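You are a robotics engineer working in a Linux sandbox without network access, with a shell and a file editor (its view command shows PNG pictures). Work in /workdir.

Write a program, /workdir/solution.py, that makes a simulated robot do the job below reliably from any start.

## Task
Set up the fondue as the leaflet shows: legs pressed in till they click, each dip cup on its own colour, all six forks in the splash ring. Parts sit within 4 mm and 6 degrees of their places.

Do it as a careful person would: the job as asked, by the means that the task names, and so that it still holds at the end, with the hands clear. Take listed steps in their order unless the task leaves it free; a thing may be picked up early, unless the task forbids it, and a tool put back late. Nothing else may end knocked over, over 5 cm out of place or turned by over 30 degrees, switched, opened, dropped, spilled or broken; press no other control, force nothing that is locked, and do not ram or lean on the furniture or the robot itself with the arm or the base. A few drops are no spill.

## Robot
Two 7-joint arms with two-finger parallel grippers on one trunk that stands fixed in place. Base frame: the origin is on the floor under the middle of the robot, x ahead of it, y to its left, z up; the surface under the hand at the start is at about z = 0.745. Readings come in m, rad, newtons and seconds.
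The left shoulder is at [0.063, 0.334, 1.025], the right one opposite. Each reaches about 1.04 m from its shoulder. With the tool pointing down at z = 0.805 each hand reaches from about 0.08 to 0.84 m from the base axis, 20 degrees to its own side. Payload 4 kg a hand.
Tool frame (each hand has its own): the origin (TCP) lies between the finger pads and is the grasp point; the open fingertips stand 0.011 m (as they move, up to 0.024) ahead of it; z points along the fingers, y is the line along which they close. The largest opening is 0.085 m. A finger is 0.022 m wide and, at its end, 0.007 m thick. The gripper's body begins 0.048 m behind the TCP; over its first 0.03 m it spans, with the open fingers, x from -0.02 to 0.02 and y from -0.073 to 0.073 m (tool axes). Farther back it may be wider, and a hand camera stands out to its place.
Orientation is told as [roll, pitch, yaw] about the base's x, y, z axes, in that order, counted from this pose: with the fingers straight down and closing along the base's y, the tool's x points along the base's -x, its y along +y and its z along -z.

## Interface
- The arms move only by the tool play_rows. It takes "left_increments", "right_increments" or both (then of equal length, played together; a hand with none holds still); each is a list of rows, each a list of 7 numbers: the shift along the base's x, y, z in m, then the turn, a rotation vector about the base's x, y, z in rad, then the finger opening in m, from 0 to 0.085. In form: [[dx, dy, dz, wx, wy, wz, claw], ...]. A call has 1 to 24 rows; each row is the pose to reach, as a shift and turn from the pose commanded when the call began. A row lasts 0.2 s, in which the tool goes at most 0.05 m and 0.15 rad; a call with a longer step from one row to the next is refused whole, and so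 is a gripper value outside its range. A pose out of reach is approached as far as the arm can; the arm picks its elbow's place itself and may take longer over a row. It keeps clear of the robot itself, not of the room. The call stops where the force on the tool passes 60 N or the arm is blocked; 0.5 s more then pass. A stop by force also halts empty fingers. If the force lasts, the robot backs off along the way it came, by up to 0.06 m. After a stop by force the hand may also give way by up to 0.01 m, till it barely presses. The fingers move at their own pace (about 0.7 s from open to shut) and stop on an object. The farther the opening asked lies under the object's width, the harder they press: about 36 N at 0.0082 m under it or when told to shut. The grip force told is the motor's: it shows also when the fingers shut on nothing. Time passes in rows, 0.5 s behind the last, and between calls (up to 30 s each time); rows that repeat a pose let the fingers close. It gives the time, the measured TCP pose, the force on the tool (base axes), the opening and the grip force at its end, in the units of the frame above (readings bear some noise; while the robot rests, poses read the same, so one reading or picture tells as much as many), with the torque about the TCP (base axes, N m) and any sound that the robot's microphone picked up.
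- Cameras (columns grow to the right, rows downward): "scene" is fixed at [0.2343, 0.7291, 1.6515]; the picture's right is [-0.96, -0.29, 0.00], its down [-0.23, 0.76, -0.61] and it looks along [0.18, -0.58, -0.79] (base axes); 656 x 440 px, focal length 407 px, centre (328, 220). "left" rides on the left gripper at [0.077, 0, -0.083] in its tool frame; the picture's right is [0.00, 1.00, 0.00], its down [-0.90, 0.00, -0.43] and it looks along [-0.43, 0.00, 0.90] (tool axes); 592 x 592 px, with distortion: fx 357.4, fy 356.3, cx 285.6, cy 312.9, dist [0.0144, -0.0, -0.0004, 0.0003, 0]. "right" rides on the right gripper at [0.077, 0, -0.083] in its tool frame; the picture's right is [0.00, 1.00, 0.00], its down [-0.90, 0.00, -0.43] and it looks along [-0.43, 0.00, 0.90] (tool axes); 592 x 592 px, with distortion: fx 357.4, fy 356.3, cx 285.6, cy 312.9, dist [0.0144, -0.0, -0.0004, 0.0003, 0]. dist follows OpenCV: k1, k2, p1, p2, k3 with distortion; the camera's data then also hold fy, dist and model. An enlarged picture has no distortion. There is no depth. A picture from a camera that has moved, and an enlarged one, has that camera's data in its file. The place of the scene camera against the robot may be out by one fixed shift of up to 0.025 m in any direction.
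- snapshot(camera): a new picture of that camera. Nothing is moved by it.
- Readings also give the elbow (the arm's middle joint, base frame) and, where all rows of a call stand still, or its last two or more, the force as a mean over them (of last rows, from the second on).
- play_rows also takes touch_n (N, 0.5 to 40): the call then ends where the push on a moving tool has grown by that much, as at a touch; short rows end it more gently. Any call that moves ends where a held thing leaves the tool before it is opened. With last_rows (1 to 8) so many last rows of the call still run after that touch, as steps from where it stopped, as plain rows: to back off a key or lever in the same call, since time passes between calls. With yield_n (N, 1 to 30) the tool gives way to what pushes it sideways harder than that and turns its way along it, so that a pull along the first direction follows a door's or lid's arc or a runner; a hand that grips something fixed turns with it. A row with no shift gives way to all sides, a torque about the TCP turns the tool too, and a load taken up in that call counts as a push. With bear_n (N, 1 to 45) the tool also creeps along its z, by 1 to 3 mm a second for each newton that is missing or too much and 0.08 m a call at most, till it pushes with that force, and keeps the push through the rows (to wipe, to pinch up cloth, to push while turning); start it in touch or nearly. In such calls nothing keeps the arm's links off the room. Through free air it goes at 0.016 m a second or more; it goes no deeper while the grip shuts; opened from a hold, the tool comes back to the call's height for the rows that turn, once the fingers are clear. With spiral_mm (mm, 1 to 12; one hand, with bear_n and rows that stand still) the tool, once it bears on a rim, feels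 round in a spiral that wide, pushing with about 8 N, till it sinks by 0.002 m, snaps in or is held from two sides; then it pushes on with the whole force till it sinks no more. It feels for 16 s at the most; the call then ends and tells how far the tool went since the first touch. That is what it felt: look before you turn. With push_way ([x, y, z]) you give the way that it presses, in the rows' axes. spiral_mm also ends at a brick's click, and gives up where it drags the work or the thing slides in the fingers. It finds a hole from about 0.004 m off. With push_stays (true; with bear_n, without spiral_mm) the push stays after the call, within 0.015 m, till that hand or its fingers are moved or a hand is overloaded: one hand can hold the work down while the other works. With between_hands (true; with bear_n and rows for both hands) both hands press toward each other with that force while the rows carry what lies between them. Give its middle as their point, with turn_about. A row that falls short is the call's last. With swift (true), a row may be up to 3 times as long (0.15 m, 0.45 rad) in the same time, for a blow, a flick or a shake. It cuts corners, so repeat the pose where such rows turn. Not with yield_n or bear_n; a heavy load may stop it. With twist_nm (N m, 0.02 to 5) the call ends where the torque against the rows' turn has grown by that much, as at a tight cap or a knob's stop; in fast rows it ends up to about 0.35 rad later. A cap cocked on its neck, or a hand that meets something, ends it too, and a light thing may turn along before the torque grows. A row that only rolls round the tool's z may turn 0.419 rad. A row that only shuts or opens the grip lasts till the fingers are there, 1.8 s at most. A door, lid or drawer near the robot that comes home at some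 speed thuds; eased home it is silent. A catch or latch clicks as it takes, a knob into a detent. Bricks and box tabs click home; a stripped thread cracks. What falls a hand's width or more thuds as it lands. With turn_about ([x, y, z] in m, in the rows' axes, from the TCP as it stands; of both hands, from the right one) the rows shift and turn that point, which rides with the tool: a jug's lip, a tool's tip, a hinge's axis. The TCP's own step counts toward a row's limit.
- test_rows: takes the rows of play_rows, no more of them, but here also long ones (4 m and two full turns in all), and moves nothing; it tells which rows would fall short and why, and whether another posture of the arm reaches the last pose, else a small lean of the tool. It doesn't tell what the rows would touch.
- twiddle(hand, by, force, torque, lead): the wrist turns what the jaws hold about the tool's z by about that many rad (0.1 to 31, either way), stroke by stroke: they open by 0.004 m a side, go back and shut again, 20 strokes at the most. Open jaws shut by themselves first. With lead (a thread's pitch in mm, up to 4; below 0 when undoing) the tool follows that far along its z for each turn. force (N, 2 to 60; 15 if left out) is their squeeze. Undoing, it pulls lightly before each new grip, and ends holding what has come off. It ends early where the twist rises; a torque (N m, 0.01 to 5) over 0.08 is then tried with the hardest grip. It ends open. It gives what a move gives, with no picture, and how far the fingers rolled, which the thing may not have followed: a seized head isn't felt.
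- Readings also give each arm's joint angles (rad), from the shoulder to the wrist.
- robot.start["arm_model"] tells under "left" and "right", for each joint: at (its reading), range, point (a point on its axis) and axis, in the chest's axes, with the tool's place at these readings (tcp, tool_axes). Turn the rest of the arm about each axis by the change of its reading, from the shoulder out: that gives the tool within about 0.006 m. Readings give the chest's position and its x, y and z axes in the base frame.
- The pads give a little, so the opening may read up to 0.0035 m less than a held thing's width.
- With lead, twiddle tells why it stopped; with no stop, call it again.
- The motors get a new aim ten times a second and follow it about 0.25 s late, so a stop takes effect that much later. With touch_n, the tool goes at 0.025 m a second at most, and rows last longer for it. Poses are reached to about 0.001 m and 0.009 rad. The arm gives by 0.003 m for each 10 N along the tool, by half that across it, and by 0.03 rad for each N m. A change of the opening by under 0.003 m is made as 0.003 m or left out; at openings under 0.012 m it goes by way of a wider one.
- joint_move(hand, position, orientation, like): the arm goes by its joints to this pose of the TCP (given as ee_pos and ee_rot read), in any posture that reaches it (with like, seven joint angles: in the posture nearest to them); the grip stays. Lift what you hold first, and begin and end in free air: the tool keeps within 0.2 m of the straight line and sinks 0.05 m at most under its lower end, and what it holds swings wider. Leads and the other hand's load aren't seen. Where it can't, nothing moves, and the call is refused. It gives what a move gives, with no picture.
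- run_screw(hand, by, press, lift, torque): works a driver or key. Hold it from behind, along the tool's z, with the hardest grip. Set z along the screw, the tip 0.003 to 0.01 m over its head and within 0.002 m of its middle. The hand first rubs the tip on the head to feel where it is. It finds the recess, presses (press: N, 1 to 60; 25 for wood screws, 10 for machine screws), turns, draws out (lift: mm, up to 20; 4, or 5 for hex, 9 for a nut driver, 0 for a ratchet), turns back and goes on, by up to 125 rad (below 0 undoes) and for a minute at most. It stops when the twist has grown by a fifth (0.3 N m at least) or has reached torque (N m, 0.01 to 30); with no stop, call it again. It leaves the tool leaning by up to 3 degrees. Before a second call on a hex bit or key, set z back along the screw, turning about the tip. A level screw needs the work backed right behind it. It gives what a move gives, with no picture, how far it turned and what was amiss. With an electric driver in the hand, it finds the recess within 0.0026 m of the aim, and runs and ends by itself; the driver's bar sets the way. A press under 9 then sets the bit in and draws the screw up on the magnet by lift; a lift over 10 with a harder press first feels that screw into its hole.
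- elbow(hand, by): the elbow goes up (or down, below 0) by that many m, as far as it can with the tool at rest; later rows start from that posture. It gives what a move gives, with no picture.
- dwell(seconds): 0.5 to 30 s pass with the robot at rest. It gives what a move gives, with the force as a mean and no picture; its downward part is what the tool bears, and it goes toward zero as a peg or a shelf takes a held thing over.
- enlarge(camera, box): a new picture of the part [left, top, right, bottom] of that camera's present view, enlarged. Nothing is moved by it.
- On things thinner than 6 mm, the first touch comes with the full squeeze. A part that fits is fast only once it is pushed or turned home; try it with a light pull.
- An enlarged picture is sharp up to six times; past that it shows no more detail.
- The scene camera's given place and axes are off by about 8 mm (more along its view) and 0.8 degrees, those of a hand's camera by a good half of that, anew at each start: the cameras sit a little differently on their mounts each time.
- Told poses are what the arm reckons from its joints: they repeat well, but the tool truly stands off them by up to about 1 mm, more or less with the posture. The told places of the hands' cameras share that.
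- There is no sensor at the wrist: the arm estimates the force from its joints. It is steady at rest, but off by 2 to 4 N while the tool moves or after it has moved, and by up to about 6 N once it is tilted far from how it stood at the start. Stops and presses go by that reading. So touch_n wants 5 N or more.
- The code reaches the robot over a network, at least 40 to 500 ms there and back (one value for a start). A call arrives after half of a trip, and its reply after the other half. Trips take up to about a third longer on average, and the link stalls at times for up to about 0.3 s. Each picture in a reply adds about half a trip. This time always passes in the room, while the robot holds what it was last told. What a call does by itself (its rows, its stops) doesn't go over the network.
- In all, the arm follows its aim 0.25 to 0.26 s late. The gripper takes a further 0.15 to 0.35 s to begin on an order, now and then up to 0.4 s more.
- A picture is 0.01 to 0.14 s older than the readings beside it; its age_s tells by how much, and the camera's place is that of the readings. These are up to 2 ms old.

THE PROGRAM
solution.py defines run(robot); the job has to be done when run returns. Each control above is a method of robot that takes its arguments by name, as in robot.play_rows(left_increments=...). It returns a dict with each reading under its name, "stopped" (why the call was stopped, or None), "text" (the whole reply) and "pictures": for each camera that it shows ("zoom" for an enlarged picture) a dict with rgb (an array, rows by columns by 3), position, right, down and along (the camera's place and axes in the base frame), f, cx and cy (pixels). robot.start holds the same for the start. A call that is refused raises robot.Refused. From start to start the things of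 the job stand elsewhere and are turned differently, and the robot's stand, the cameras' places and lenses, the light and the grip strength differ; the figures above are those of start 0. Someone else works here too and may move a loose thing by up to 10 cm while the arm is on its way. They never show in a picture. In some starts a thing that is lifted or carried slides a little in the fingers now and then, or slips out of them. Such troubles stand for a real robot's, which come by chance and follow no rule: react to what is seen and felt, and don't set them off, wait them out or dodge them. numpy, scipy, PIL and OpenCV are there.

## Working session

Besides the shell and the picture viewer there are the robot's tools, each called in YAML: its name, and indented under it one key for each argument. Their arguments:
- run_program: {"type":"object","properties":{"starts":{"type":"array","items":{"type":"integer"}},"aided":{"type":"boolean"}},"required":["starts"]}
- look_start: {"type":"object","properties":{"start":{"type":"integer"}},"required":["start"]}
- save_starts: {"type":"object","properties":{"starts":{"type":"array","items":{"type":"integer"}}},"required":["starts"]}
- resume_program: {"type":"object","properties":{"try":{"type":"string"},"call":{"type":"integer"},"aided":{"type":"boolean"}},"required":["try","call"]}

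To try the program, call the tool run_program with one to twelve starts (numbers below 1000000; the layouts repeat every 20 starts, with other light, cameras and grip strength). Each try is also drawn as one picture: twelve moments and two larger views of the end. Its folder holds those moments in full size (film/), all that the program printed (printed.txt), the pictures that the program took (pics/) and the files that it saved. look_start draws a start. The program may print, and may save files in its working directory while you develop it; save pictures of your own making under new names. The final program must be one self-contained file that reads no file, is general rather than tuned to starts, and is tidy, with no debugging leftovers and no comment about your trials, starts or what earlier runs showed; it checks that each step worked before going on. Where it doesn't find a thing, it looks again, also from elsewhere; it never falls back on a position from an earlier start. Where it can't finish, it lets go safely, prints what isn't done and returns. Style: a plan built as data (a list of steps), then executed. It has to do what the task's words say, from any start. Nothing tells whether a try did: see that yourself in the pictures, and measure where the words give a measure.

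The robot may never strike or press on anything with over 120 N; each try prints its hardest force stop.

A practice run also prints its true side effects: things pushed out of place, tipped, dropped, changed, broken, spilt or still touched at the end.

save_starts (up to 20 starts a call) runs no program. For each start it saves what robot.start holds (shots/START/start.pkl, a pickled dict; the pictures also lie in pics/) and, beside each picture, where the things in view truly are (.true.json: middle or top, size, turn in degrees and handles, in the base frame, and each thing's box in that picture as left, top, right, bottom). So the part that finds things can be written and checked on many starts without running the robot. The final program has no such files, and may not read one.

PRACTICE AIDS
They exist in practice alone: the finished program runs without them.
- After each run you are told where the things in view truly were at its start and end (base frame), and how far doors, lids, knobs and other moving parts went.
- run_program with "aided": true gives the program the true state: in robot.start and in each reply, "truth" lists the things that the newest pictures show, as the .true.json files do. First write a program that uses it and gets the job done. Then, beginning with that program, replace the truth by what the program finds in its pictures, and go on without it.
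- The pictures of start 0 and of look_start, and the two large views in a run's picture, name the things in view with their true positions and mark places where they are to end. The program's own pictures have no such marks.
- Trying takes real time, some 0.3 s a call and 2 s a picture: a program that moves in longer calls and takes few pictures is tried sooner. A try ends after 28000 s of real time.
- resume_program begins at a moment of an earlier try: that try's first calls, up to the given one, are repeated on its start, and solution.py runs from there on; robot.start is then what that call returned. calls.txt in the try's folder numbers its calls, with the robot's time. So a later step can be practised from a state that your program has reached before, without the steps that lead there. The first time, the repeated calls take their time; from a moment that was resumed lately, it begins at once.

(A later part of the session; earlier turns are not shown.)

View /tmp/a.png

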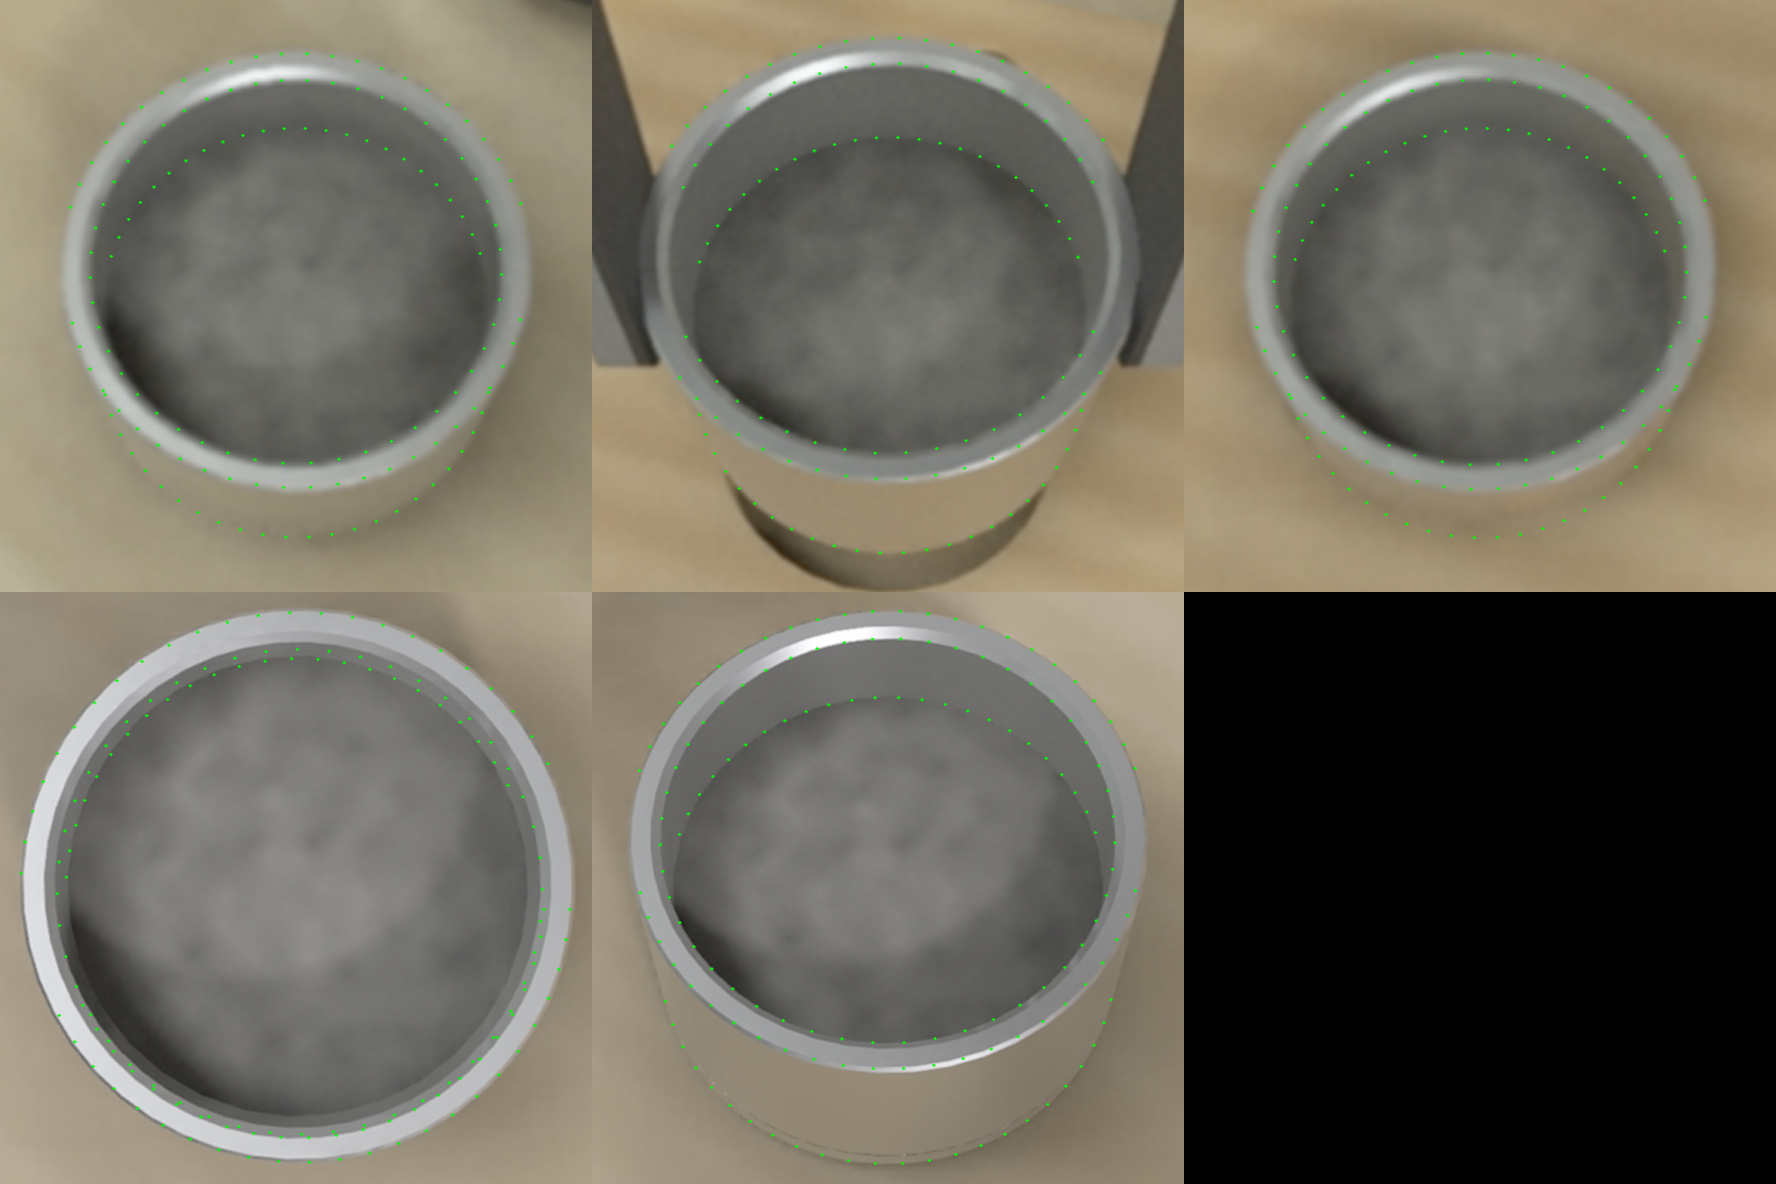

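```bash
cd /workdir && ls dev runs && wc -l dev/p*.py dev/debug.py && cat dev/build.sh
```

```text
dev:
build.sh
crop.py
debug.py
det.py
geo0.py
meas.py
mot0.py
mot1.py
mount0.pkl
p1_base.py
p2_parts.py
p3_see.py
p4_arm.py
p5_find.py
p6_room.py
p7_job.py
plansim.py
shapefit.py
sheet.py
tv.py
vis0.py
x_survey.py

runs:
002_start0
003_start0
004_start6
005_start6
006_start0
007_start0
008_start1
008_start12
008_start3
008_start9
009_start3
  128 dev/p1_base.py
  132 dev/p2_parts.py
  197 dev/p3_see.py
  124 dev/p4_arm.py
  128 dev/p5_find.py
  160 dev/p6_room.py
  290 dev/p7_job.py
   47 dev/plansim.py
   95 dev/debug.py
 1301 total
#!/bin/bash
# build.sh [final]
cd /workdir
cat dev/p[1-9]_*.py > solution.py
[ "$1" = final ] || cat dev/debug.py >> solution.py
python3 -c "exec(open('solution.py').read())"
```

```bash
cd /workdir && cat dev/p1_base.py dev/p2_parts.py dev/p3_see.py
```

```text
"""Set up the fondue set as its leaflet shows.

The hand cameras are first calibrated on the board and the table is surveyed. Each part
is then found by fitting its known edges to the pictures, measured again in the hand,
lowered into its seat by feel and checked by eye.
"""
from collections import Counter
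from copy import copy
from dataclasses import dataclass, field
from itertools import permutations, product

import cv2
import numpy as np
from scipy.ndimage import maximum_filter
from scipy.optimize import least_squares
from scipy.spatial.transform import Rotation

MM = 0.001
DEG = np.pi / 180
UP = np.array([0.0, 0.0, 1.0])
TABLE = 0.745


class Failed(Exception):
    """A step did not work out."""


# ---------------------------------------------------------------- poses (4 x 4 matrices)

def frame(position=(0, 0, 0), axes=np.eye(3)):
    pose = np.eye(4)
    pose[:3, :3], pose[:3, 3] = axes, position
    return pose


def turn(vector):
    return Rotation.from_rotvec(vector).as_matrix()


def upright(x, y, z, yaw=0.0):
    c, s = np.cos(yaw), np.sin(yaw)
    return frame((x, y, z), [[c, -s, 0], [s, c, 0], [0, 0, 1]])


def raised(pose, height):
    return frame((0, 0, height)) @ pose


def carry(pose, points):
    return np.asarray(points) @ pose[:3, :3].T + pose[:3, 3]


def inverse(pose):
    return frame(-pose[:3, :3].T @ pose[:3, 3], pose[:3, :3].T)


def nudge(pose, change, pivot):
    """Shift a pose by change[:3] and turn it by change[3:] about the pivot frame's origin and axes."""
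    return pivot @ frame(change[:3], turn(change[3:])) @ inverse(pivot) @ pose


def difference(pose, start):
    """The shift and the rotation vector that lead from start to pose."""
    return pose[:3, 3] - start[:3, 3], Rotation.from_matrix(pose[:3, :3] @ start[:3, :3].T).as_rotvec()


def gap(a, b):
    return np.linalg.norm(a[:2, 3] - b[:2, 3])


def yaw_of(pose):
    return np.arctan2(pose[1, 0], pose[0, 0])


def tilt_of(pose):
    return np.arccos(np.clip(pose[2, 2], -1, 1))


def wrap(angle, period=2 * np.pi):
    return (angle + period / 2) % period - period / 2


def unit(vectors):
    return vectors / np.maximum(np.linalg.norm(vectors, axis=-1, keepdims=True), 1e-12)


def around(count, radius, first=0.0):
    angles = first + 2 * np.pi * np.arange(count) / count
    return list(zip(radius * np.cos(angles), radius * np.sin(angles)))


# ---------------------------------------------------------------- the hand

FINGERS_DOWN = np.diag([-1.0, 1.0, -1.0])
CAMERA = frame((0.077, 0, -0.083), unit(np.array([[0, 1, 0], [-0.903, 0, -0.43], [-0.43, 0, 0.903]])).T)
WIDEST = 0.085


def hand_axes(yaw, lean=0.0):
    """Fingers down, turned by yaw, then leant about their closing line toward the camera's side."""
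    return turn(yaw * UP) @ turn((0, -lean, 0)) @ FINGERS_DOWN


def fingertip(opening):
    """How far the fingertips stand ahead of the TCP: they swing on links."""
    link = 0.0575
    return link * np.sqrt(1 - (opening / 2 / link - 0.1) ** 2) - 0.0332


def finger_blocks(opening):
    """Convex blocks round the two fingers and their links, as points in the tool frame."""
    pad, tip = opening / 2, fingertip(opening)
    finger = [(0.011, pad, pad + 0.007, tip), (0.011, pad, pad + 0.012, tip - 0.008),
              (0.011, pad, pad + 0.016, tip - 0.022), (0.011, pad, pad + 0.019, tip - 0.038)]
    links = [(0.014, pad + 0.006, pad + 0.022, tip - 0.028), (0.020, pad, pad + 0.036, tip - 0.048),
             (0.020, 0.004, 0.070, -0.066)]
    return [np.array([(sx * x, side * y, z) for x, inner, outer, z in slices
                      for y in (inner, outer) for sx in (-1, 0, 1)])
            for slices in (finger, links) for side in (-1, 1)]


def hand_points(opening):
    """Points on the outside of the fingers, the gripper's body and the camera."""
    body = [(x, y, -0.08) for x, y in around(8, 0.045)]
    camera = [(x, y, z) for x, z in ((0.058, -0.072), (0.092, -0.062), (0.105, -0.09)) for y in (-0.02, 0, 0.02)]
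    return np.vstack(finger_blocks(opening) + [body, camera])


# ---------------------------------------------------------------- the parts

WHOLE, NEAR, FAR = "whole", "near", "far"


@dataclass
class Shape:
    """The edges by which a thing is seen, in mm, in its own frame (origin under its axis)."""
    circles: list = field(default_factory=list)  # x, y, z, radius, the half that shows
    rods: list = field(default_factory=list)     # one end, other end, radius
    lines: list = field(default_factory=list)    # one end, other end

    @property
    def round(self):
        """The edges that look the same however the thing is turned."""
        return Shape([circle for circle in self.circles if circle[:2] == (0, 0)],
                     [rod for rod in self.rods if rod[0][:2] == (0, 0)])

    def outline(self, eyes, density=1.0):
        """Edge points and their directions (eyes x points x 3) as seen from each of the eyes."""
        eyes = np.atleast_2d(eyes) / MM
        points, ways = [], []
        for x, y, z, radius, half in self.circles:
            count = max(6, int(density * min(16 + 1.6 * radius, 90) * (1 if half == WHOLE else 0.5)))
            bearing = np.arctan2(eyes[:, 1] - y, eyes[:, 0] - x)[:, None] + (np.pi if half == FAR else 0)
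            spread = np.pi * (1 - 1 / count) if half == WHOLE else 1.3
            angles = bearing + np.linspace(-spread, spread, count)
            cos, sin = np.cos(angles), np.sin(angles)
            points.append(np.stack([x + radius * cos, y + radius * sin, z + 0 * cos], -1))
            ways.append(np.stack([-sin, cos, 0 * cos], -1))
        for start, end, radius in self.rods + [(*line, 0) for line in self.lines]:
            axis = np.subtract(end, start)
            count = max(3, int(density * min(np.linalg.norm(axis) / 2.5, 30)))
            middle = np.linspace(start, end, count)
            side = radius * unit(np.cross(axis, eyes - start))[:, None]
            for sign in (-1, 1) if radius else (1,):
                points.append(middle + sign * side)
                ways.append(np.broadcast_to(unit(axis), points[-1].shape))
        return np.concatenate(points, 1) * MM, np.concatenate(ways, 1)


@dataclass(frozen=True, eq=False)
class Kind:
    """A kind of part. Lengths are in mm, in the part's own frame."""
    shape: Shape
    bulk: list               # upright cylinders that enclose it: x, y, radius, bottom, top
    folds: int = 0           # in how many turns about its axis it looks the same; 0 if round
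    dark: bool = False
    skin: tuple = (0, 0)     # radius and height of a circle that shows its colour
    width: float = 0         # across the grip
    grip: tuple = (0, 0)     # the lowest and highest level that the pads cover
    wall: float = 0          # radius of the wall that is pinched; 0 if it is taken across its middle
    bearings: tuple = tuple(range(0, 360, 15))  # where a finger may stand, in degrees
    level: float = 0         # how high above the table it stands before the job
    holder: tuple = ()       # radius and height of what it then stands in
    entry: float = 13        # how far it sinks into its seat

    @property
    def top(self):
        return max(cylinder[4] for cylinder in self.bulk) * MM

    @property
    def core(self):
        return self.bulk[0][2] * MM

    @property
    def radius(self):
        return max(np.hypot(x, y) + radius for x, y, radius, _, _ in self.bulk) * MM

    def blocks(self):
        return [MM * np.array([(x + dx, y + dy, z) for dx, dy in around(16, radius) for z in (bottom, top)])
                for x, y, radius, bottom, top in self.bulk]


def rims(*circles):
    return [(0, 0, z, radius, half) for z, radius, half in circles]


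BOARD_TOP = 21
CUP_SEATS = [(122, 50), (-122, 50), (122, -50), (-122, -50)]
LEG_SEATS = around(3, 76, 90 * DEG)
SLEEVES = around(6, 46)
HOLLOWS = [(0, 0, 29.7)] + [(x, y, 22.7) for x, y in CUP_SEATS] + [(x, y, 7.3) for x, y in LEG_SEATS]

HOLLOW = Shape(rims((BOARD_TOP, 22.7, WHOLE)))
BOARD = Kind(
    Shape([(x, y, BOARD_TOP, radius, WHOLE) for x, y, radius in HOLLOWS],
          lines=[((-148, y, BOARD_TOP), (148, y, BOARD_TOP)) for y in (-98, 98)]
          + [((x, -86, BOARD_TOP), (x, 86, BOARD_TOP)) for x in (-160, 160)]),
    bulk=[(x, y, 30, 0, BOARD_TOP) for x in np.linspace(-134, 134, 9) for y in np.linspace(-72, 72, 5)], folds=1)
BURNER = Kind(
    Shape(rims((33.7, 28.7, WHOLE), (33.7, 26.5, WHOLE))),
    bulk=[(0, 0, 29, 0, 34)], skin=(27.6, 33.7), width=58, grip=(18, 34))
REGULATOR = Kind(
    Shape(rims((10, 29, FAR), (8, 29, NEAR), (20.6, 11.4, WHOLE), (20.6, 13.6, FAR))
          + [(x, y, 10.1, 2.95, WHOLE) for x, y in around(12, 21.6)]),
    bulk=[(0, 0, 29, 0, 10), (0, 0, 14, 10, 21)], folds=12, dark=True, skin=(27, 10), width=28, grip=(11.8, 21), entry=7)
LEG = Kind(
    Shape(rims((68, 6.9, WHOLE), (68, 3.5, NEAR), (80, 1.5, WHOLE)),
          rods=[((0, 0, 15), (0, 0, 66), 6.9), ((0, 0, 69.5), (0, 0, 76), 3.5)]),
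    bulk=[(0, 0, 7, 0, 80)], dark=True, skin=(0, 45), width=14, grip=(38, 68), level=4, holder=(32, 16))
CUP = Kind(
    Shape(rims((40.2, 26.95, WHOLE), (40.2, 23.45, WHOLE))),
    bulk=[(0, 0, 27, 0, 40)], skin=(25.2, 40.2), width=54, grip=(25, 40))
POT_RING = Kind(
    Shape(rims((11.2, 60.1, FAR), (0.5, 60.1, NEAR), (0, 52, FAR), (9.8, 52, NEAR))
          + [(x, y, z, radius, half) for x, y in LEG_SEATS
             for z, radius, half in ((11.3, 9.5, FAR), (0, 9.5, NEAR), (11.3, 5.6, WHOLE))]),
    bulk=[(0, 0, 60, 0, 12)] + [(x, y, 9.5, 0, 12) for x, y in LEG_SEATS], folds=3, dark=True, skin=(57, 11.3),
    width=8.5, grip=(2, 12), wall=56, bearings=tuple(lug + off for lug in (90, 210, 330) for off in (35, 60, 85)))
POT = Kind(
    Shape(rims((84.5, 63.7, WHOLE), (84.5, 66.7, WHOLE), (9.5, 58.4, FAR)),
          rods=[((92, 0, 62.6), (138, 0, 62.6), 10.85), ((70, 0, 62.6), (80, 0, 62.6), 6.9)]),
    bulk=[(0, 0, 67, 0, 85)] + [(x, 0, 13, 51, 74) for x in range(80, 140, 14)], folds=1, skin=(65.2, 84.5),
    width=3.5, grip=(53, 85), wall=65.5, bearings=tuple(range(30, 331, 15)), entry=8)
SPLASH_RING = Kind(
    Shape(rims((10, 68, WHOLE), (22.8, 25.75, WHOLE), (22.8, 28.3, FAR))
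          + [(x, y, z, radius, WHOLE) for x, y in SLEEVES for z, radius in ((17.2, 4.5), (18.7, 5.9))]),
    bulk=[(0, 0, 68, 0, 10), (0, 0, 29, 10, 23)], folds=6, skin=(60, 10), width=57, grip=(12, 23),
    bearings=tuple(range(30, 360, 60)), entry=8)
FORK = Kind(
    Shape(rims((170, 5, WHOLE), (80, 6.3, NEAR)), rods=[((0, 0, 84), (0, 0, 162), 6.7)]),
    bulk=[(0, 0, 7, 66, 170), (0, 0, 3.5, 0, 66)], dark=True, skin=(0, 130), width=14, grip=(143, 170),
    level=12, holder=(36, 92), entry=78)
HELD_LEG = Shape(rims((68, 6.9, NEAR), (68, 3.5, NEAR), (80, 1.5, WHOLE), (2, 6.9, NEAR)),
                 rods=[((0, 0, 4), (0, 0, 34), 6.8), ((0, 0, 69.5), (0, 0, 76), 3.5)])
HELD_FORK = Shape(rims((170, 5, WHOLE), (80, 6.3, NEAR), (66.6, 3.4, NEAR)),
                  rods=[((0, 0, 84), (0, 0, 135), 6.7), ((0, 0, 24), (0, 0, 60), 1.72)])
WHEN_HELD = {LEG: HELD_LEG, FORK: HELD_FORK}
LEAFLET = Shape(lines=[((0, -205, 5), (0, 205, 5)), ((48, -195, 88), (48, 195, 88))]
                + [((0, y, 5), (140, y, 247)) for y in (-210.5, 210.5)])

# ---------------------------------------------------------------- seeing

def told_camera(picture):
    left, _, right = np.linalg.svd(np.array([picture["right"], picture["down"], picture["along"]]).T)
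    return frame(picture["position"], left @ right)


class View:
    """A picture from a hand's camera, with the pose of that hand."""

    def __init__(self, picture, tool, mount, opening):
        self.picture, self.tool, self.camera = picture, tool, tool @ mount
        self.focal = np.array([picture["f"], picture.get("fy", picture["f"])])
        self.centre = np.array([picture["cx"], picture["cy"]])
        image = picture["rgb"].astype(np.float32)
        self.size = image.shape[1::-1]
        if "dist" in picture:
            lens = np.array([[self.focal[0], 0, self.centre[0]], [0, self.focal[1], self.centre[1]], [0, 0, 1]])
            maps = cv2.initUndistortRectifyMap(lens, np.asarray(picture["dist"]), None, lens, self.size, cv2.CV_32FC1)
            image = cv2.remap(image, *maps, cv2.INTER_CUBIC, borderMode=cv2.BORDER_REPLICATE)
        self.image = cv2.GaussianBlur(image, (0, 0), 0.7)
        self.faint = 2.0 + 0.035 * float(np.percentile(self.image, 70))
        self.slopes = {}
        self.clear = np.ones(image.shape[:2], np.float32)
        self.hide([carry(tool, block) for block in finger_blocks(opening)])

    def project(self, points, pose=np.eye(4)):
        seen = carry(inverse(self.camera) @ pose, points)
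        return self.centre + self.focal * seen[..., :2] / np.maximum(seen[..., 2:], 0.01)

    def pixel_size(self, point):
        return max(carry(inverse(self.camera), point)[2], 0.05) / self.focal[0]

    def hide(self, blocks):
        """Leave out what lies behind these convex blocks."""
        for block in blocks:
            hull = cv2.convexHull(np.clip(self.project(block), -9999, 9999).astype(np.int32))
            cv2.fillConvexPoly(self.clear, hull, 0)
            cv2.polylines(self.clear, [hull], True, 0, 7)

    def without(self, blocks):
        view = copy(self)
        view.clear = self.clear.copy()
        view.hide(blocks)
        return view

    @staticmethod
    def sample(image, pixels):
        return cv2.remap(image, pixels.astype(np.float32), None, cv2.INTER_LINEAR)

    def shows(self, pixels):
        return self.sample(self.clear, pixels.reshape(1, -1, 2)).reshape(pixels.shape[:-1]) > 0.99

    def colours(self, points):
        """The colours at those of the points that are in sight."""
        pixels = self.project(points).reshape(-1, 2)
        return self.sample(self.image, pixels[None])[0][self.shows(pixels)]

    def slope(self, blur):
        """The direction of the edges as a doubled angle, of length near 1 where they are plain."""
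        if blur not in self.slopes:
            smooth = cv2.GaussianBlur(self.image, (0, 0), blur)
            scale = 2.5 * np.hypot(blur, 1) / 8
            dx, dy = (cv2.Sobel(smooth, cv2.CV_32F, *order, scale=scale) for order in ((1, 0), (0, 1)))
            xx, yy, xy = (dx * dx).mean(2), (dy * dy).mean(2), (dx * dy).mean(2)
            self.slopes[blur] = np.dstack([yy - xx, -2 * xy]) / (xx + yy + (2 * self.faint) ** 2)[..., None]
        return self.slopes[blur]

    def match(self, shape, poses, slack, density=0.5):
        """How well the shape's edges lie on edges of the picture, and how much of it shows, at each pose."""
        poses = (inverse(self.camera) @ poses).astype(np.float32)
        depth = np.clip(np.median(poses[:, 2, 3]), 0.08, 0.6)
        slope = self.slope(max(0.5, round(2 * slack * self.focal[0] / depth) / 2))
        slope = np.dstack([slope * self.clear[..., None], self.clear])
        score, share = np.zeros((2, len(poses)))
        for first in range(0, len(poses), 2000):
            chunk = slice(first, first + 2000)
            axes, origins = poses[chunk, :3, :3].transpose(0, 2, 1), poses[chunk, None, :3, 3]
            points, ways = shape.outline(-(origins @ poses[chunk, :3, :3])[:, 0], density)
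            points, ways = points.astype(np.float32) @ axes + origins, ways.astype(np.float32) @ axes
            rays = points[..., :2] / np.maximum(points[..., 2:], 0.01)
            du, dv = np.moveaxis(ways[..., :2] - rays * ways[..., 2:], -1, 0)
            found = self.sample(slope, self.centre + self.focal * rays)
            agree = (found[..., 0] * (du * du - dv * dv) + found[..., 1] * 2 * du * dv) / (du * du + dv * dv + 1e-9)
            score[chunk], share[chunk] = agree.mean(1), found[..., 2].mean(1)
        return score, share

    def edges(self, shape, pose, reach):
        """Look for an edge across each point of the shape's outline, within reach (m) of it.

        Gives the points in sight, the edges' pixels and normals, and which of them are plain.
        """
        points, ways = (part[0] for part in shape.outline(carry(inverse(pose), self.camera[:3, 3])))
        pixels = self.project(points, pose)
        along = unit(self.project(points + 1e-4 * ways, pose) - pixels)
        across = along[:, ::-1] * (1, -1)
        span = np.ceil(2 * max(1.0, reach / self.pixel_size(carry(pose, points.mean(0))))) / 2
        steps = np.arange(-span - 1, span + 1.1, 0.5)
        line = pixels[:, None] + across[:, None] * steps[:, None]
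        profile = np.mean([self.sample(self.image, line + side * along[:, None]) for side in (-1.2, 0, 1.2)], 0)
        change = np.sqrt(np.mean((profile[:, 2:] - profile[:, :-2]) ** 2, 2))
        before, middle, after = change[:, :-2], change[:, 1:-1], change[:, 2:]
        peaks = middle * (middle >= before) * (middle >= after) / (1 + (steps[2:-2] / span) ** 2)
        rows, best = np.arange(len(points)), peaks.argmax(1)
        before, middle, after = before[rows, best], middle[rows, best], after[rows, best]
        offset = steps[best + 2] + 0.25 * (before - after) / np.minimum(before - 2 * middle + after, -1e-6)
        plain = (peaks[rows, best] > 0) & (middle > 0.3 * self.faint)
        shown = self.shows(line[:, [0, -1]]).all(1)
        return points[shown], (pixels + across * offset[:, None])[shown], across[shown], plain[shown]


def matches(views, shape, poses, slack, density=0.5):
    """The mean agreement over all that the views show of the shape, at each pose."""
    score, share = np.sum([view.match(shape, poses, slack, density) for view in views], 0)
    return score / np.maximum(share, 0.6)


def adjust(views, shape, pose_at, spread, reaches):
    """Find the numbers x that lay the shape, at pose_at(x), on the edges in the views.

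    spread tells how far from zero each number is expected to lie. Gives x and the share of
    the outline in sight that lies on an edge.
    """
    x, spread = np.zeros(len(spread)), np.asarray(spread, float)
    for reach in reaches:
        pose = pose_at(x)
        sights = [(view, *view.edges(shape, pose, reach)) for view in views]
        if sum(plain.sum() for *_, plain in sights) < 12:
            return x, 0.0
        fine = np.concatenate([np.full(plain.sum(), max(0.35, 0.25 * reach / view.pixel_size(pose[:3, 3])))
                               for view, *_, plain in sights])

        def misses(x):
            pose = pose_at(x)
            return np.concatenate([((view.project(points, pose) - found) * across).sum(1)[plain]
                                   for view, points, found, across, plain in sights]) / fine

        start, miss = x, misses(x)
        slopes = np.array([(misses(x + 1e-5 * step) - miss) * 1e5 for step in np.eye(len(x))]).T * spread
        for _ in range(6):
            weighted = slopes.T * 0.25 / (1 + (miss + slopes @ ((x - start) / spread)) ** 2)
            x = start - spread * np.linalg.solve(weighted @ slopes + np.eye(len(x)), weighted @ miss + start / spread)
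    return x, float((np.abs(misses(x)) < 2).sum() / max(sum(len(plain) for *_, plain in sights), 30))


def fit(views, shape, pose, spread, pivot=None, reaches=(1.2 * MM, 0.7 * MM, 0.4 * MM, 0.4 * MM)):
    """Refine a pose by shifts and turns in the pivot frame. Gives it with its support."""
    pivot = frame(pose[:3, 3]) if pivot is None else pivot
    change, support = adjust(views, shape, lambda x: nudge(pose, x, pivot), spread, reaches)
    return nudge(pose, change, pivot), support


def variants(pose, pivot, spans, steps):
    """The pose nudged by every point of a grid: plus and minus spans, in steps."""
    ticks = [step * np.arange(-round(span / step), round(span / step) + 1) for span, step in zip(spans, steps)]
    changes = np.stack(np.meshgrid(*ticks, indexing="ij"), -1).reshape(-1, 6)
    moves = np.tile(np.eye(4), (len(changes), 1, 1))
    moves[:, :3, :3], moves[:, :3, 3] = turn(changes[:, 3:]), changes[:, :3]
    return pivot @ moves @ (inverse(pivot) @ pose)


def best_near(views, shape, pose, spans, steps, pivot=None):
    poses = variants(pose, frame(pose[:3, 3]) if pivot is None else pivot, spans, steps)
    scores = matches(views, shape, poses, 0.6 * steps[0])
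    return poses[scores.argmax()], scores.max()


def slide_to(views, shape, pose, span, step):
    return best_near(views, shape, pose, (span, span, 0, 0, 0, 0), (step, step, 1, 1, 1, 1))


def turn_to(views, kind, pose, span, slack):
    return best_near(views, kind.shape, pose, (0, 0, 0, 0, 0, span), (slack, 1, 1, 1, 1, slack / kind.radius))


def likely_places(views, shape, box, level, count):
    """The upright poses in the box (x0, x1, y0, y1) where a round shape matches best."""
    step = 3 * MM
    x, y = np.meshgrid(np.arange(box[0], box[1], step), np.arange(box[2], box[3], step), indexing="ij")
    poses = np.tile(upright(0, 0, level), (x.size, 1, 1))
    poses[:, 0, 3], poses[:, 1, 3] = x.ravel(), y.ravel()
    score, share = np.zeros((2, x.size))
    middle = shape.outline(UP)[0].mean((0, 1))
    for view in views:
        places = poses[:, :3, 3] + middle
        pixels = view.project(places)
        steep = unit(view.camera[:3, 3] - places)[:, 2] > 0.55
        near = steep & (np.abs(pixels - np.divide(view.size, 2)) < np.multiply(view.size, 0.52)).all(1)
        if near.any():
            more, shown = view.match(shape, poses[near], 0.5 * step, 0.3)
            score[near] += more
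            share[near] += shown
    score = (score / (share + 0.3)).reshape(x.shape)
    peaks = np.flatnonzero((score == maximum_filter(score, 9)) & (score > 0.1))
    return poses[peaks[np.argsort(-score.ravel()[peaks])[:count]]]
```

```bash
cd /workdir && cat dev/p4_arm.py dev/p5_find.py
```

```text
# ---------------------------------------------------------------- the arms

UPPER_ARM, FOREARM, WRIST = 0.4208, 0.3143, 0.3095
EASY_JOINTS = np.array([(-2.0, 2.0), (-0.7, 1.8), (-1, 1), (0.3, 2.48), (-1.9, 1.9), (0.15, 1.98), (-2.8, 2.9)])
HALF_TURN = np.diag([-1.0, -1.0, 1.0])


def spin_and_bend(spin, bend):
    cs, ss, cb, sb = np.cos(spin), np.sin(spin), np.cos(bend), np.sin(bend)
    return np.array([[cs * cb, -ss, cs * sb], [ss * cb, cs, ss * sb], [-sb, 0, cb]])


class Arm:
    """One arm with its gripper and camera. side is 1 for the left one and -1 for the right."""

    def __init__(self, robot, readings, name, side):
        self.robot, self.readings, self.name, self.side = robot, readings, name, side
        self.shoulder = np.array([0.06, 0.33 * side, 1.025])
        self.aim, self.opening, self.mount = self.pose, WIDEST, CAMERA
        seen_from = told_camera(robot.start["pictures"][name]) @ inverse(CAMERA)
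        self.camera_offset = seen_from[:3, 3] - self.pose[:3, 3]

    @property
    def pose(self):
        axes = Rotation.from_euler("xyz", self.readings[self.name + "_ee_rot"]).as_matrix()
        return frame(self.readings[self.name + "_ee_pos"], axes @ FINGERS_DOWN)

    @property
    def width(self):
        return self.readings[self.name + "_gripper_width"]

    def posture(self, pose):
        """The joint angles that reach the pose with the elbow straight up, clear of the wall."""
        x, y, z = pose[:3, 3] - WRIST * pose[:3, 2] - self.shoulder
        heading = np.arctan2(y, x)
        bend = (x * x + y * y + z * z - UPPER_ARM ** 2 - FOREARM ** 2) / (2 * UPPER_ARM * FOREARM)
        elbow = np.arccos(np.clip(bend, -1, 1))
        lift = np.arctan2(np.hypot(x, y), z) - np.arctan2(FOREARM * np.sin(elbow), UPPER_ARM + FOREARM * np.cos(elbow))
        wrist = spin_and_bend(heading, lift + elbow).T @ pose[:3, :3] @ HALF_TURN
        return np.array([-self.side * heading, lift, 0, elbow, self.side * np.arctan2(wrist[1, 2], wrist[0, 2]),
                         np.arccos(np.clip(wrist[2, 2], -1, 1)), self.side * np.arctan2(wrist[2, 1], -wrist[2, 0])])

    def tool_at(self, joints):
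        upper = spin_and_bend(-self.side * joints[0], joints[1])
        fore = upper @ spin_and_bend(0, joints[3])
        axes = fore @ spin_and_bend(self.side * joints[4], joints[5]) @ spin_and_bend(self.side * joints[6] + np.pi, 0)
        return frame(self.shoulder + UPPER_ARM * upper[:, 2] + FOREARM * fore[:, 2] + WRIST * axes[:, 2], axes)

    def ease(self, pose):
        """How far (rad) the joints stay from their limits at the pose; below 0 if it is out of reach."""
        joints = self.posture(pose)
        return min((joints - EASY_JOINTS[:, 0]).min(), (EASY_JOINTS[:, 1] - joints).min())

    def within_reach(self, pose):
        """The pose, moved level toward or away from the shoulder till the arm reaches it."""
        outward = unit((pose[:3, 3] - self.shoulder) * (1, 1, 0))
        for shift in sorted(np.arange(-0.3, 0.15, 0.01), key=abs):
            if self.ease(frame(shift * outward) @ pose) >= 0:
                return frame(shift * outward) @ pose
        return None

    def facing(self, x, y, z, twist=0.4):
        """A pose with the fingers down, turned by twist from the one whose camera looks along the arm."""
        heading = np.arctan2(y - self.shoulder[1], x - self.shoulder[0])
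        return self.within_reach(frame((x, y, z), hand_axes(heading + self.side * twist)))

    def swing_path(self, start, goal):
        first, last = self.posture(start), self.posture(goal)
        return [self.tool_at(joints) for joints in np.linspace(first, last, 3 + int(np.abs(last - first).max() / 0.05))]

    def swing(self, goal):
        """Go to the goal by the joints."""
        angles = Rotation.from_matrix(goal[:3, :3] @ FINGERS_DOWN).as_euler("xyz")
        try:
            self.readings.update(self.robot.joint_move(
                hand=self.name, position=goal[:3, 3].tolist(), orientation=angles.tolist(),
                like=self.posture(goal).tolist()))
        except self.robot.Refused:
            return self.move(goal)
        return self.arrived(goal)

    def move(self, goal, step=0.04, **feel):
        """Go straight to the goal in rows of that length. Tells whether it got there."""
        shift, rotation = difference(goal, self.aim)
        count = int(np.ceil(max(np.linalg.norm(shift) / step, np.linalg.norm(rotation) / 0.1, 1)))
        for done in range(0, count, 24):
            rows = [[*(shift * row / count), *(rotation * row / count), self.opening]
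                    for row in range(1, min(count - done, 24) + 1)]
            self.readings.update(self.robot.play_rows(**{self.name + "_increments": np.array(rows).tolist()}, **feel))
            if self.readings["stopped"]:
                break
        return self.arrived(goal)

    def arrived(self, goal):
        there = not self.readings["stopped"] and np.linalg.norm(self.pose[:3, 3] - goal[:3, 3]) < 4 * MM
        self.aim = goal if there else self.pose
        return there

    def feel_in(self):
        """From a touch on the rim, feel round for the way in."""
        self.readings.update(self.robot.play_rows(**{self.name + "_increments": [[0, 0, 0, 0, 0, 0, self.opening]] * 4},
                                                  bear_n=10, spiral_mm=4, push_way=[0, 0, -1]))
        self.aim = self.pose

    def grip(self, opening):
        self.opening = min(opening, WIDEST)
        self.move(self.aim)

    def view_of(self, picture):
        tool = frame(-self.camera_offset) @ told_camera(picture) @ inverse(CAMERA)
        return View(picture, tool, self.mount, self.width)

    def look(self):
        return self.view_of(self.robot.snapshot(camera=self.name)["pictures"][self.name])

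    def look_closely(self, view, points):
        """An enlarged view of the points, given the plain view from where the hand stands."""
        pixels = np.clip(view.project(points), 0, view.size)
        side = int(np.clip(np.ptp(pixels, axis=0).max() + 24, 100, min(view.size)))
        corner = np.clip((pixels.min(0) + pixels.max(0) - side) / 2, 0, np.subtract(view.size, side)).astype(int)
        box = [*corner.tolist(), *(corner + side).tolist()]
        return self.view_of(self.robot.enlarge(camera=self.name, box=box)["pictures"]["zoom"])


# ---------------------------------------------------------------- finding things

SURE = 0.35
AHEAD = (0.15, 0.85, -0.45, 0.55)
ON_TABLE = (3 * MM, 3 * MM, 1e-5, 1e-5, 1e-5, 0.03)
ANY_WAY = (4 * MM, 4 * MM, 6 * MM, 0.012, 0.012, 0.02)
TINTS = {"white": (-0.15, 0.27), "blue": (-0.45, 0.65), "yellow": (0.05, -0.55), "green": (-0.52, -0.14)}
WIDE_REACHES = (3 * MM, 2 * MM, 1.5 * MM, 1 * MM, 0.7 * MM, 0.5 * MM)


@dataclass(eq=False)
class Thing:
    kind: Kind
    pose: np.ndarray
    colour: str = ""

    def blocks(self):
        return [carry(self.pose, block) for block in self.kind.blocks()]

    def cylinders(self):
        """x, y, radius and top of upright cylinders that enclose it."""
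        ends = [(carry(self.pose, MM * np.array([(x, y, bottom), (x, y, top)])), radius * MM)
                for x, y, radius, bottom, top in self.kind.bulk]
        return [(*axis[:, :2].mean(0), radius + np.linalg.norm(np.ptp(axis[:, :2], axis=0)) / 2,
                 axis[:, 2].max() + radius * np.sin(tilt_of(self.pose))) for axis, radius in ends]


def apparent_board(view, guess):
    """Where the board seems to stand in a view whose camera may sit some millimetres off."""
    pose, _ = best_near([view], BOARD.shape, guess, (15 * MM, 15 * MM, 12 * MM, 0, 0, 0.03),
                        (3 * MM, 3 * MM, 4 * MM, 1, 1, 0.015))
    return fit([view], BOARD.shape, pose, ANY_WAY, reaches=WIDE_REACHES)


def find_board(view):
    """The board's pose, from any two of its cup hollows; None if the view does not show it."""
    places = [pose[:2, 3] for pose in likely_places([view], HOLLOW, AHEAD, TABLE, 16)]
    guesses = []
    for (first, second), (seat, other) in product(permutations(places, 2), permutations(MM * np.array(CUP_SEATS), 2)):
        if abs(np.linalg.norm(second - first) / np.linalg.norm(other - seat) - 1) < 0.07:
            yaw = np.arctan2(*(second - first)[::-1]) - np.arctan2(*(other - seat)[::-1])
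            guesses.append(upright(*(first + second) / 2, TABLE, yaw) @ upright(*-(seat + other) / 2, 0))
    if not guesses:
        return None
    best = guesses[matches([view], BOARD.shape, np.array(guesses), 3 * MM).argmax()]
    pose, support = apparent_board(view, best)
    ways_round = np.array([pose, pose @ upright(0, 0, 0, np.pi)])
    pose = ways_round[matches([view], BOARD.shape, ways_round, 0.7 * MM, 1.0).argmax()]
    return upright(*pose[:2, 3], TABLE, yaw_of(pose)) if support > 0.5 else None


def calibrate(views, board):
    """The camera's true place on the hand and the board's pose, from views of the board."""
    outline = BOARD.shape.outline(UP, 0.3)[0][0]
    sights = []
    for view in views:
        pose, support = apparent_board(view, board)
        pixels = view.project(outline, pose)
        shown = view.shows(pixels)
        if support > 0.5 and shown.mean() > 0.3:
            sights.append((view, outline[shown], pixels[shown]))
    if len(sights) < 3:
        raise Failed("the board showed in too few views to calibrate the camera")
    spread = np.array([5 * MM, 5 * MM, 8 * MM, 0.01, 0.01, 0.01, 0.05, 0.05, 0.2])

    def solved(x):
        return CAMERA @ frame(x[:3], turn(x[3:6])), board @ upright(*x[6:8], 0, x[8])

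    def misses(x):
        mount, pose = solved(x)
        return np.concatenate([x / spread] + [
            (view.project(points, view.camera @ inverse(view.tool @ mount) @ pose) - pixels).ravel() / 2
            for view, points, pixels in sights])

    return solved(least_squares(misses, np.zeros(9), x_scale=spread, loss="soft_l1").x)


def find_leaflet(views, board):
    beyond = upright(board[0, 3] + 0.33, board[1, 3] + 0.02, TABLE)
    pose, _ = best_near(views, LEAFLET, beyond, (0.12, 0.15, 0, 0, 0, 0.1), (6 * MM, 10 * MM, 1, 1, 1, 0.025))
    return fit(views, LEAFLET, pose, ON_TABLE, reaches=(5 * MM, *WIDE_REACHES[:3]))[0]


def tint(views, pose, radius, height):
    """The colour on a circle (mm) against the wood round about: redness, blueness and lightness."""
    circle = carry(pose, MM * np.array([(x, y, height) for x, y in around(24, radius)]))
    wood = np.array([(*(pose[:2, 3] + spot), TABLE) for far in (0.05, 0.08, 0.11) for spot in around(24, far)])
    samples = [(view.colours(circle), view.colours(wood)) for view in views]
    ratios = [np.log((np.median(own, 0) + 4) / (np.median(beside, 0) + 4))
              for own, beside in samples if len(own) > 12 and len(beside) > 24]
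    red, green, blue = np.median(ratios, 0) if ratios else (0, 0, 0)
    return np.array([red - green, blue - green, green])


def colour_of(shade):
    return min(TINTS, key=lambda name: np.linalg.norm(shade[:2] - TINTS[name]))


def locate(views, kind, pose, span, twist=0.0):
    """Find a standing part within span (m) and twist (rad) of a pose. Gives its pose and how sure that is."""
    step = max(span / 6, 0.5 * MM)
    pose, _ = slide_to(views, kind.shape.round if twist > 0.2 else kind.shape, pose, span, step)
    if kind.folds and twist:
        pose, _ = turn_to(views, kind, pose, min(twist, np.pi / kind.folds), MM)
    pose, support = fit(views, kind.shape, pose, ON_TABLE[:5] + (0.03 if kind.folds else 1e-5,))
    return pose, (support + matches(views, kind.shape, pose[None], 0.5 * MM, 1.0)[0]) / 2


def recognise(views, wanted, box, known):
    """The wanted parts (how many of each kind) that stand in the box, apart from the known things."""
    guesses = []
    for kind, count in wanted.items():
        for pose in likely_places(views, kind.shape.round, box, TABLE + kind.level * MM, count + 8):
            seeing = [view for view in views if view.match(kind.shape, pose[None], MM)[1][0] > 0.3]
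            if seeing:
                pose, sureness = locate(seeing, kind, pose, 3 * MM, np.pi)
                shade = tint(seeing, pose, *kind.skin)
                if sureness > SURE and (shade[2] < -0.6 or not kind.dark):
                    guesses.append((sureness, Thing(kind, pose, colour_of(shade) if kind is CUP else "")))
    found = []
    for _, thing in sorted(guesses, key=lambda guess: -guess[0]):
        alike = [other for other in found if other.kind is thing.kind]
        apart = all(gap(thing.pose, other.pose) > thing.kind.core + other.kind.core - 4 * MM for other in found + known)
        if apart and len(alike) < wanted[thing.kind] and not any(thing.colour == other.colour != "" for other in alike):
            found.append(thing)
    return found
```

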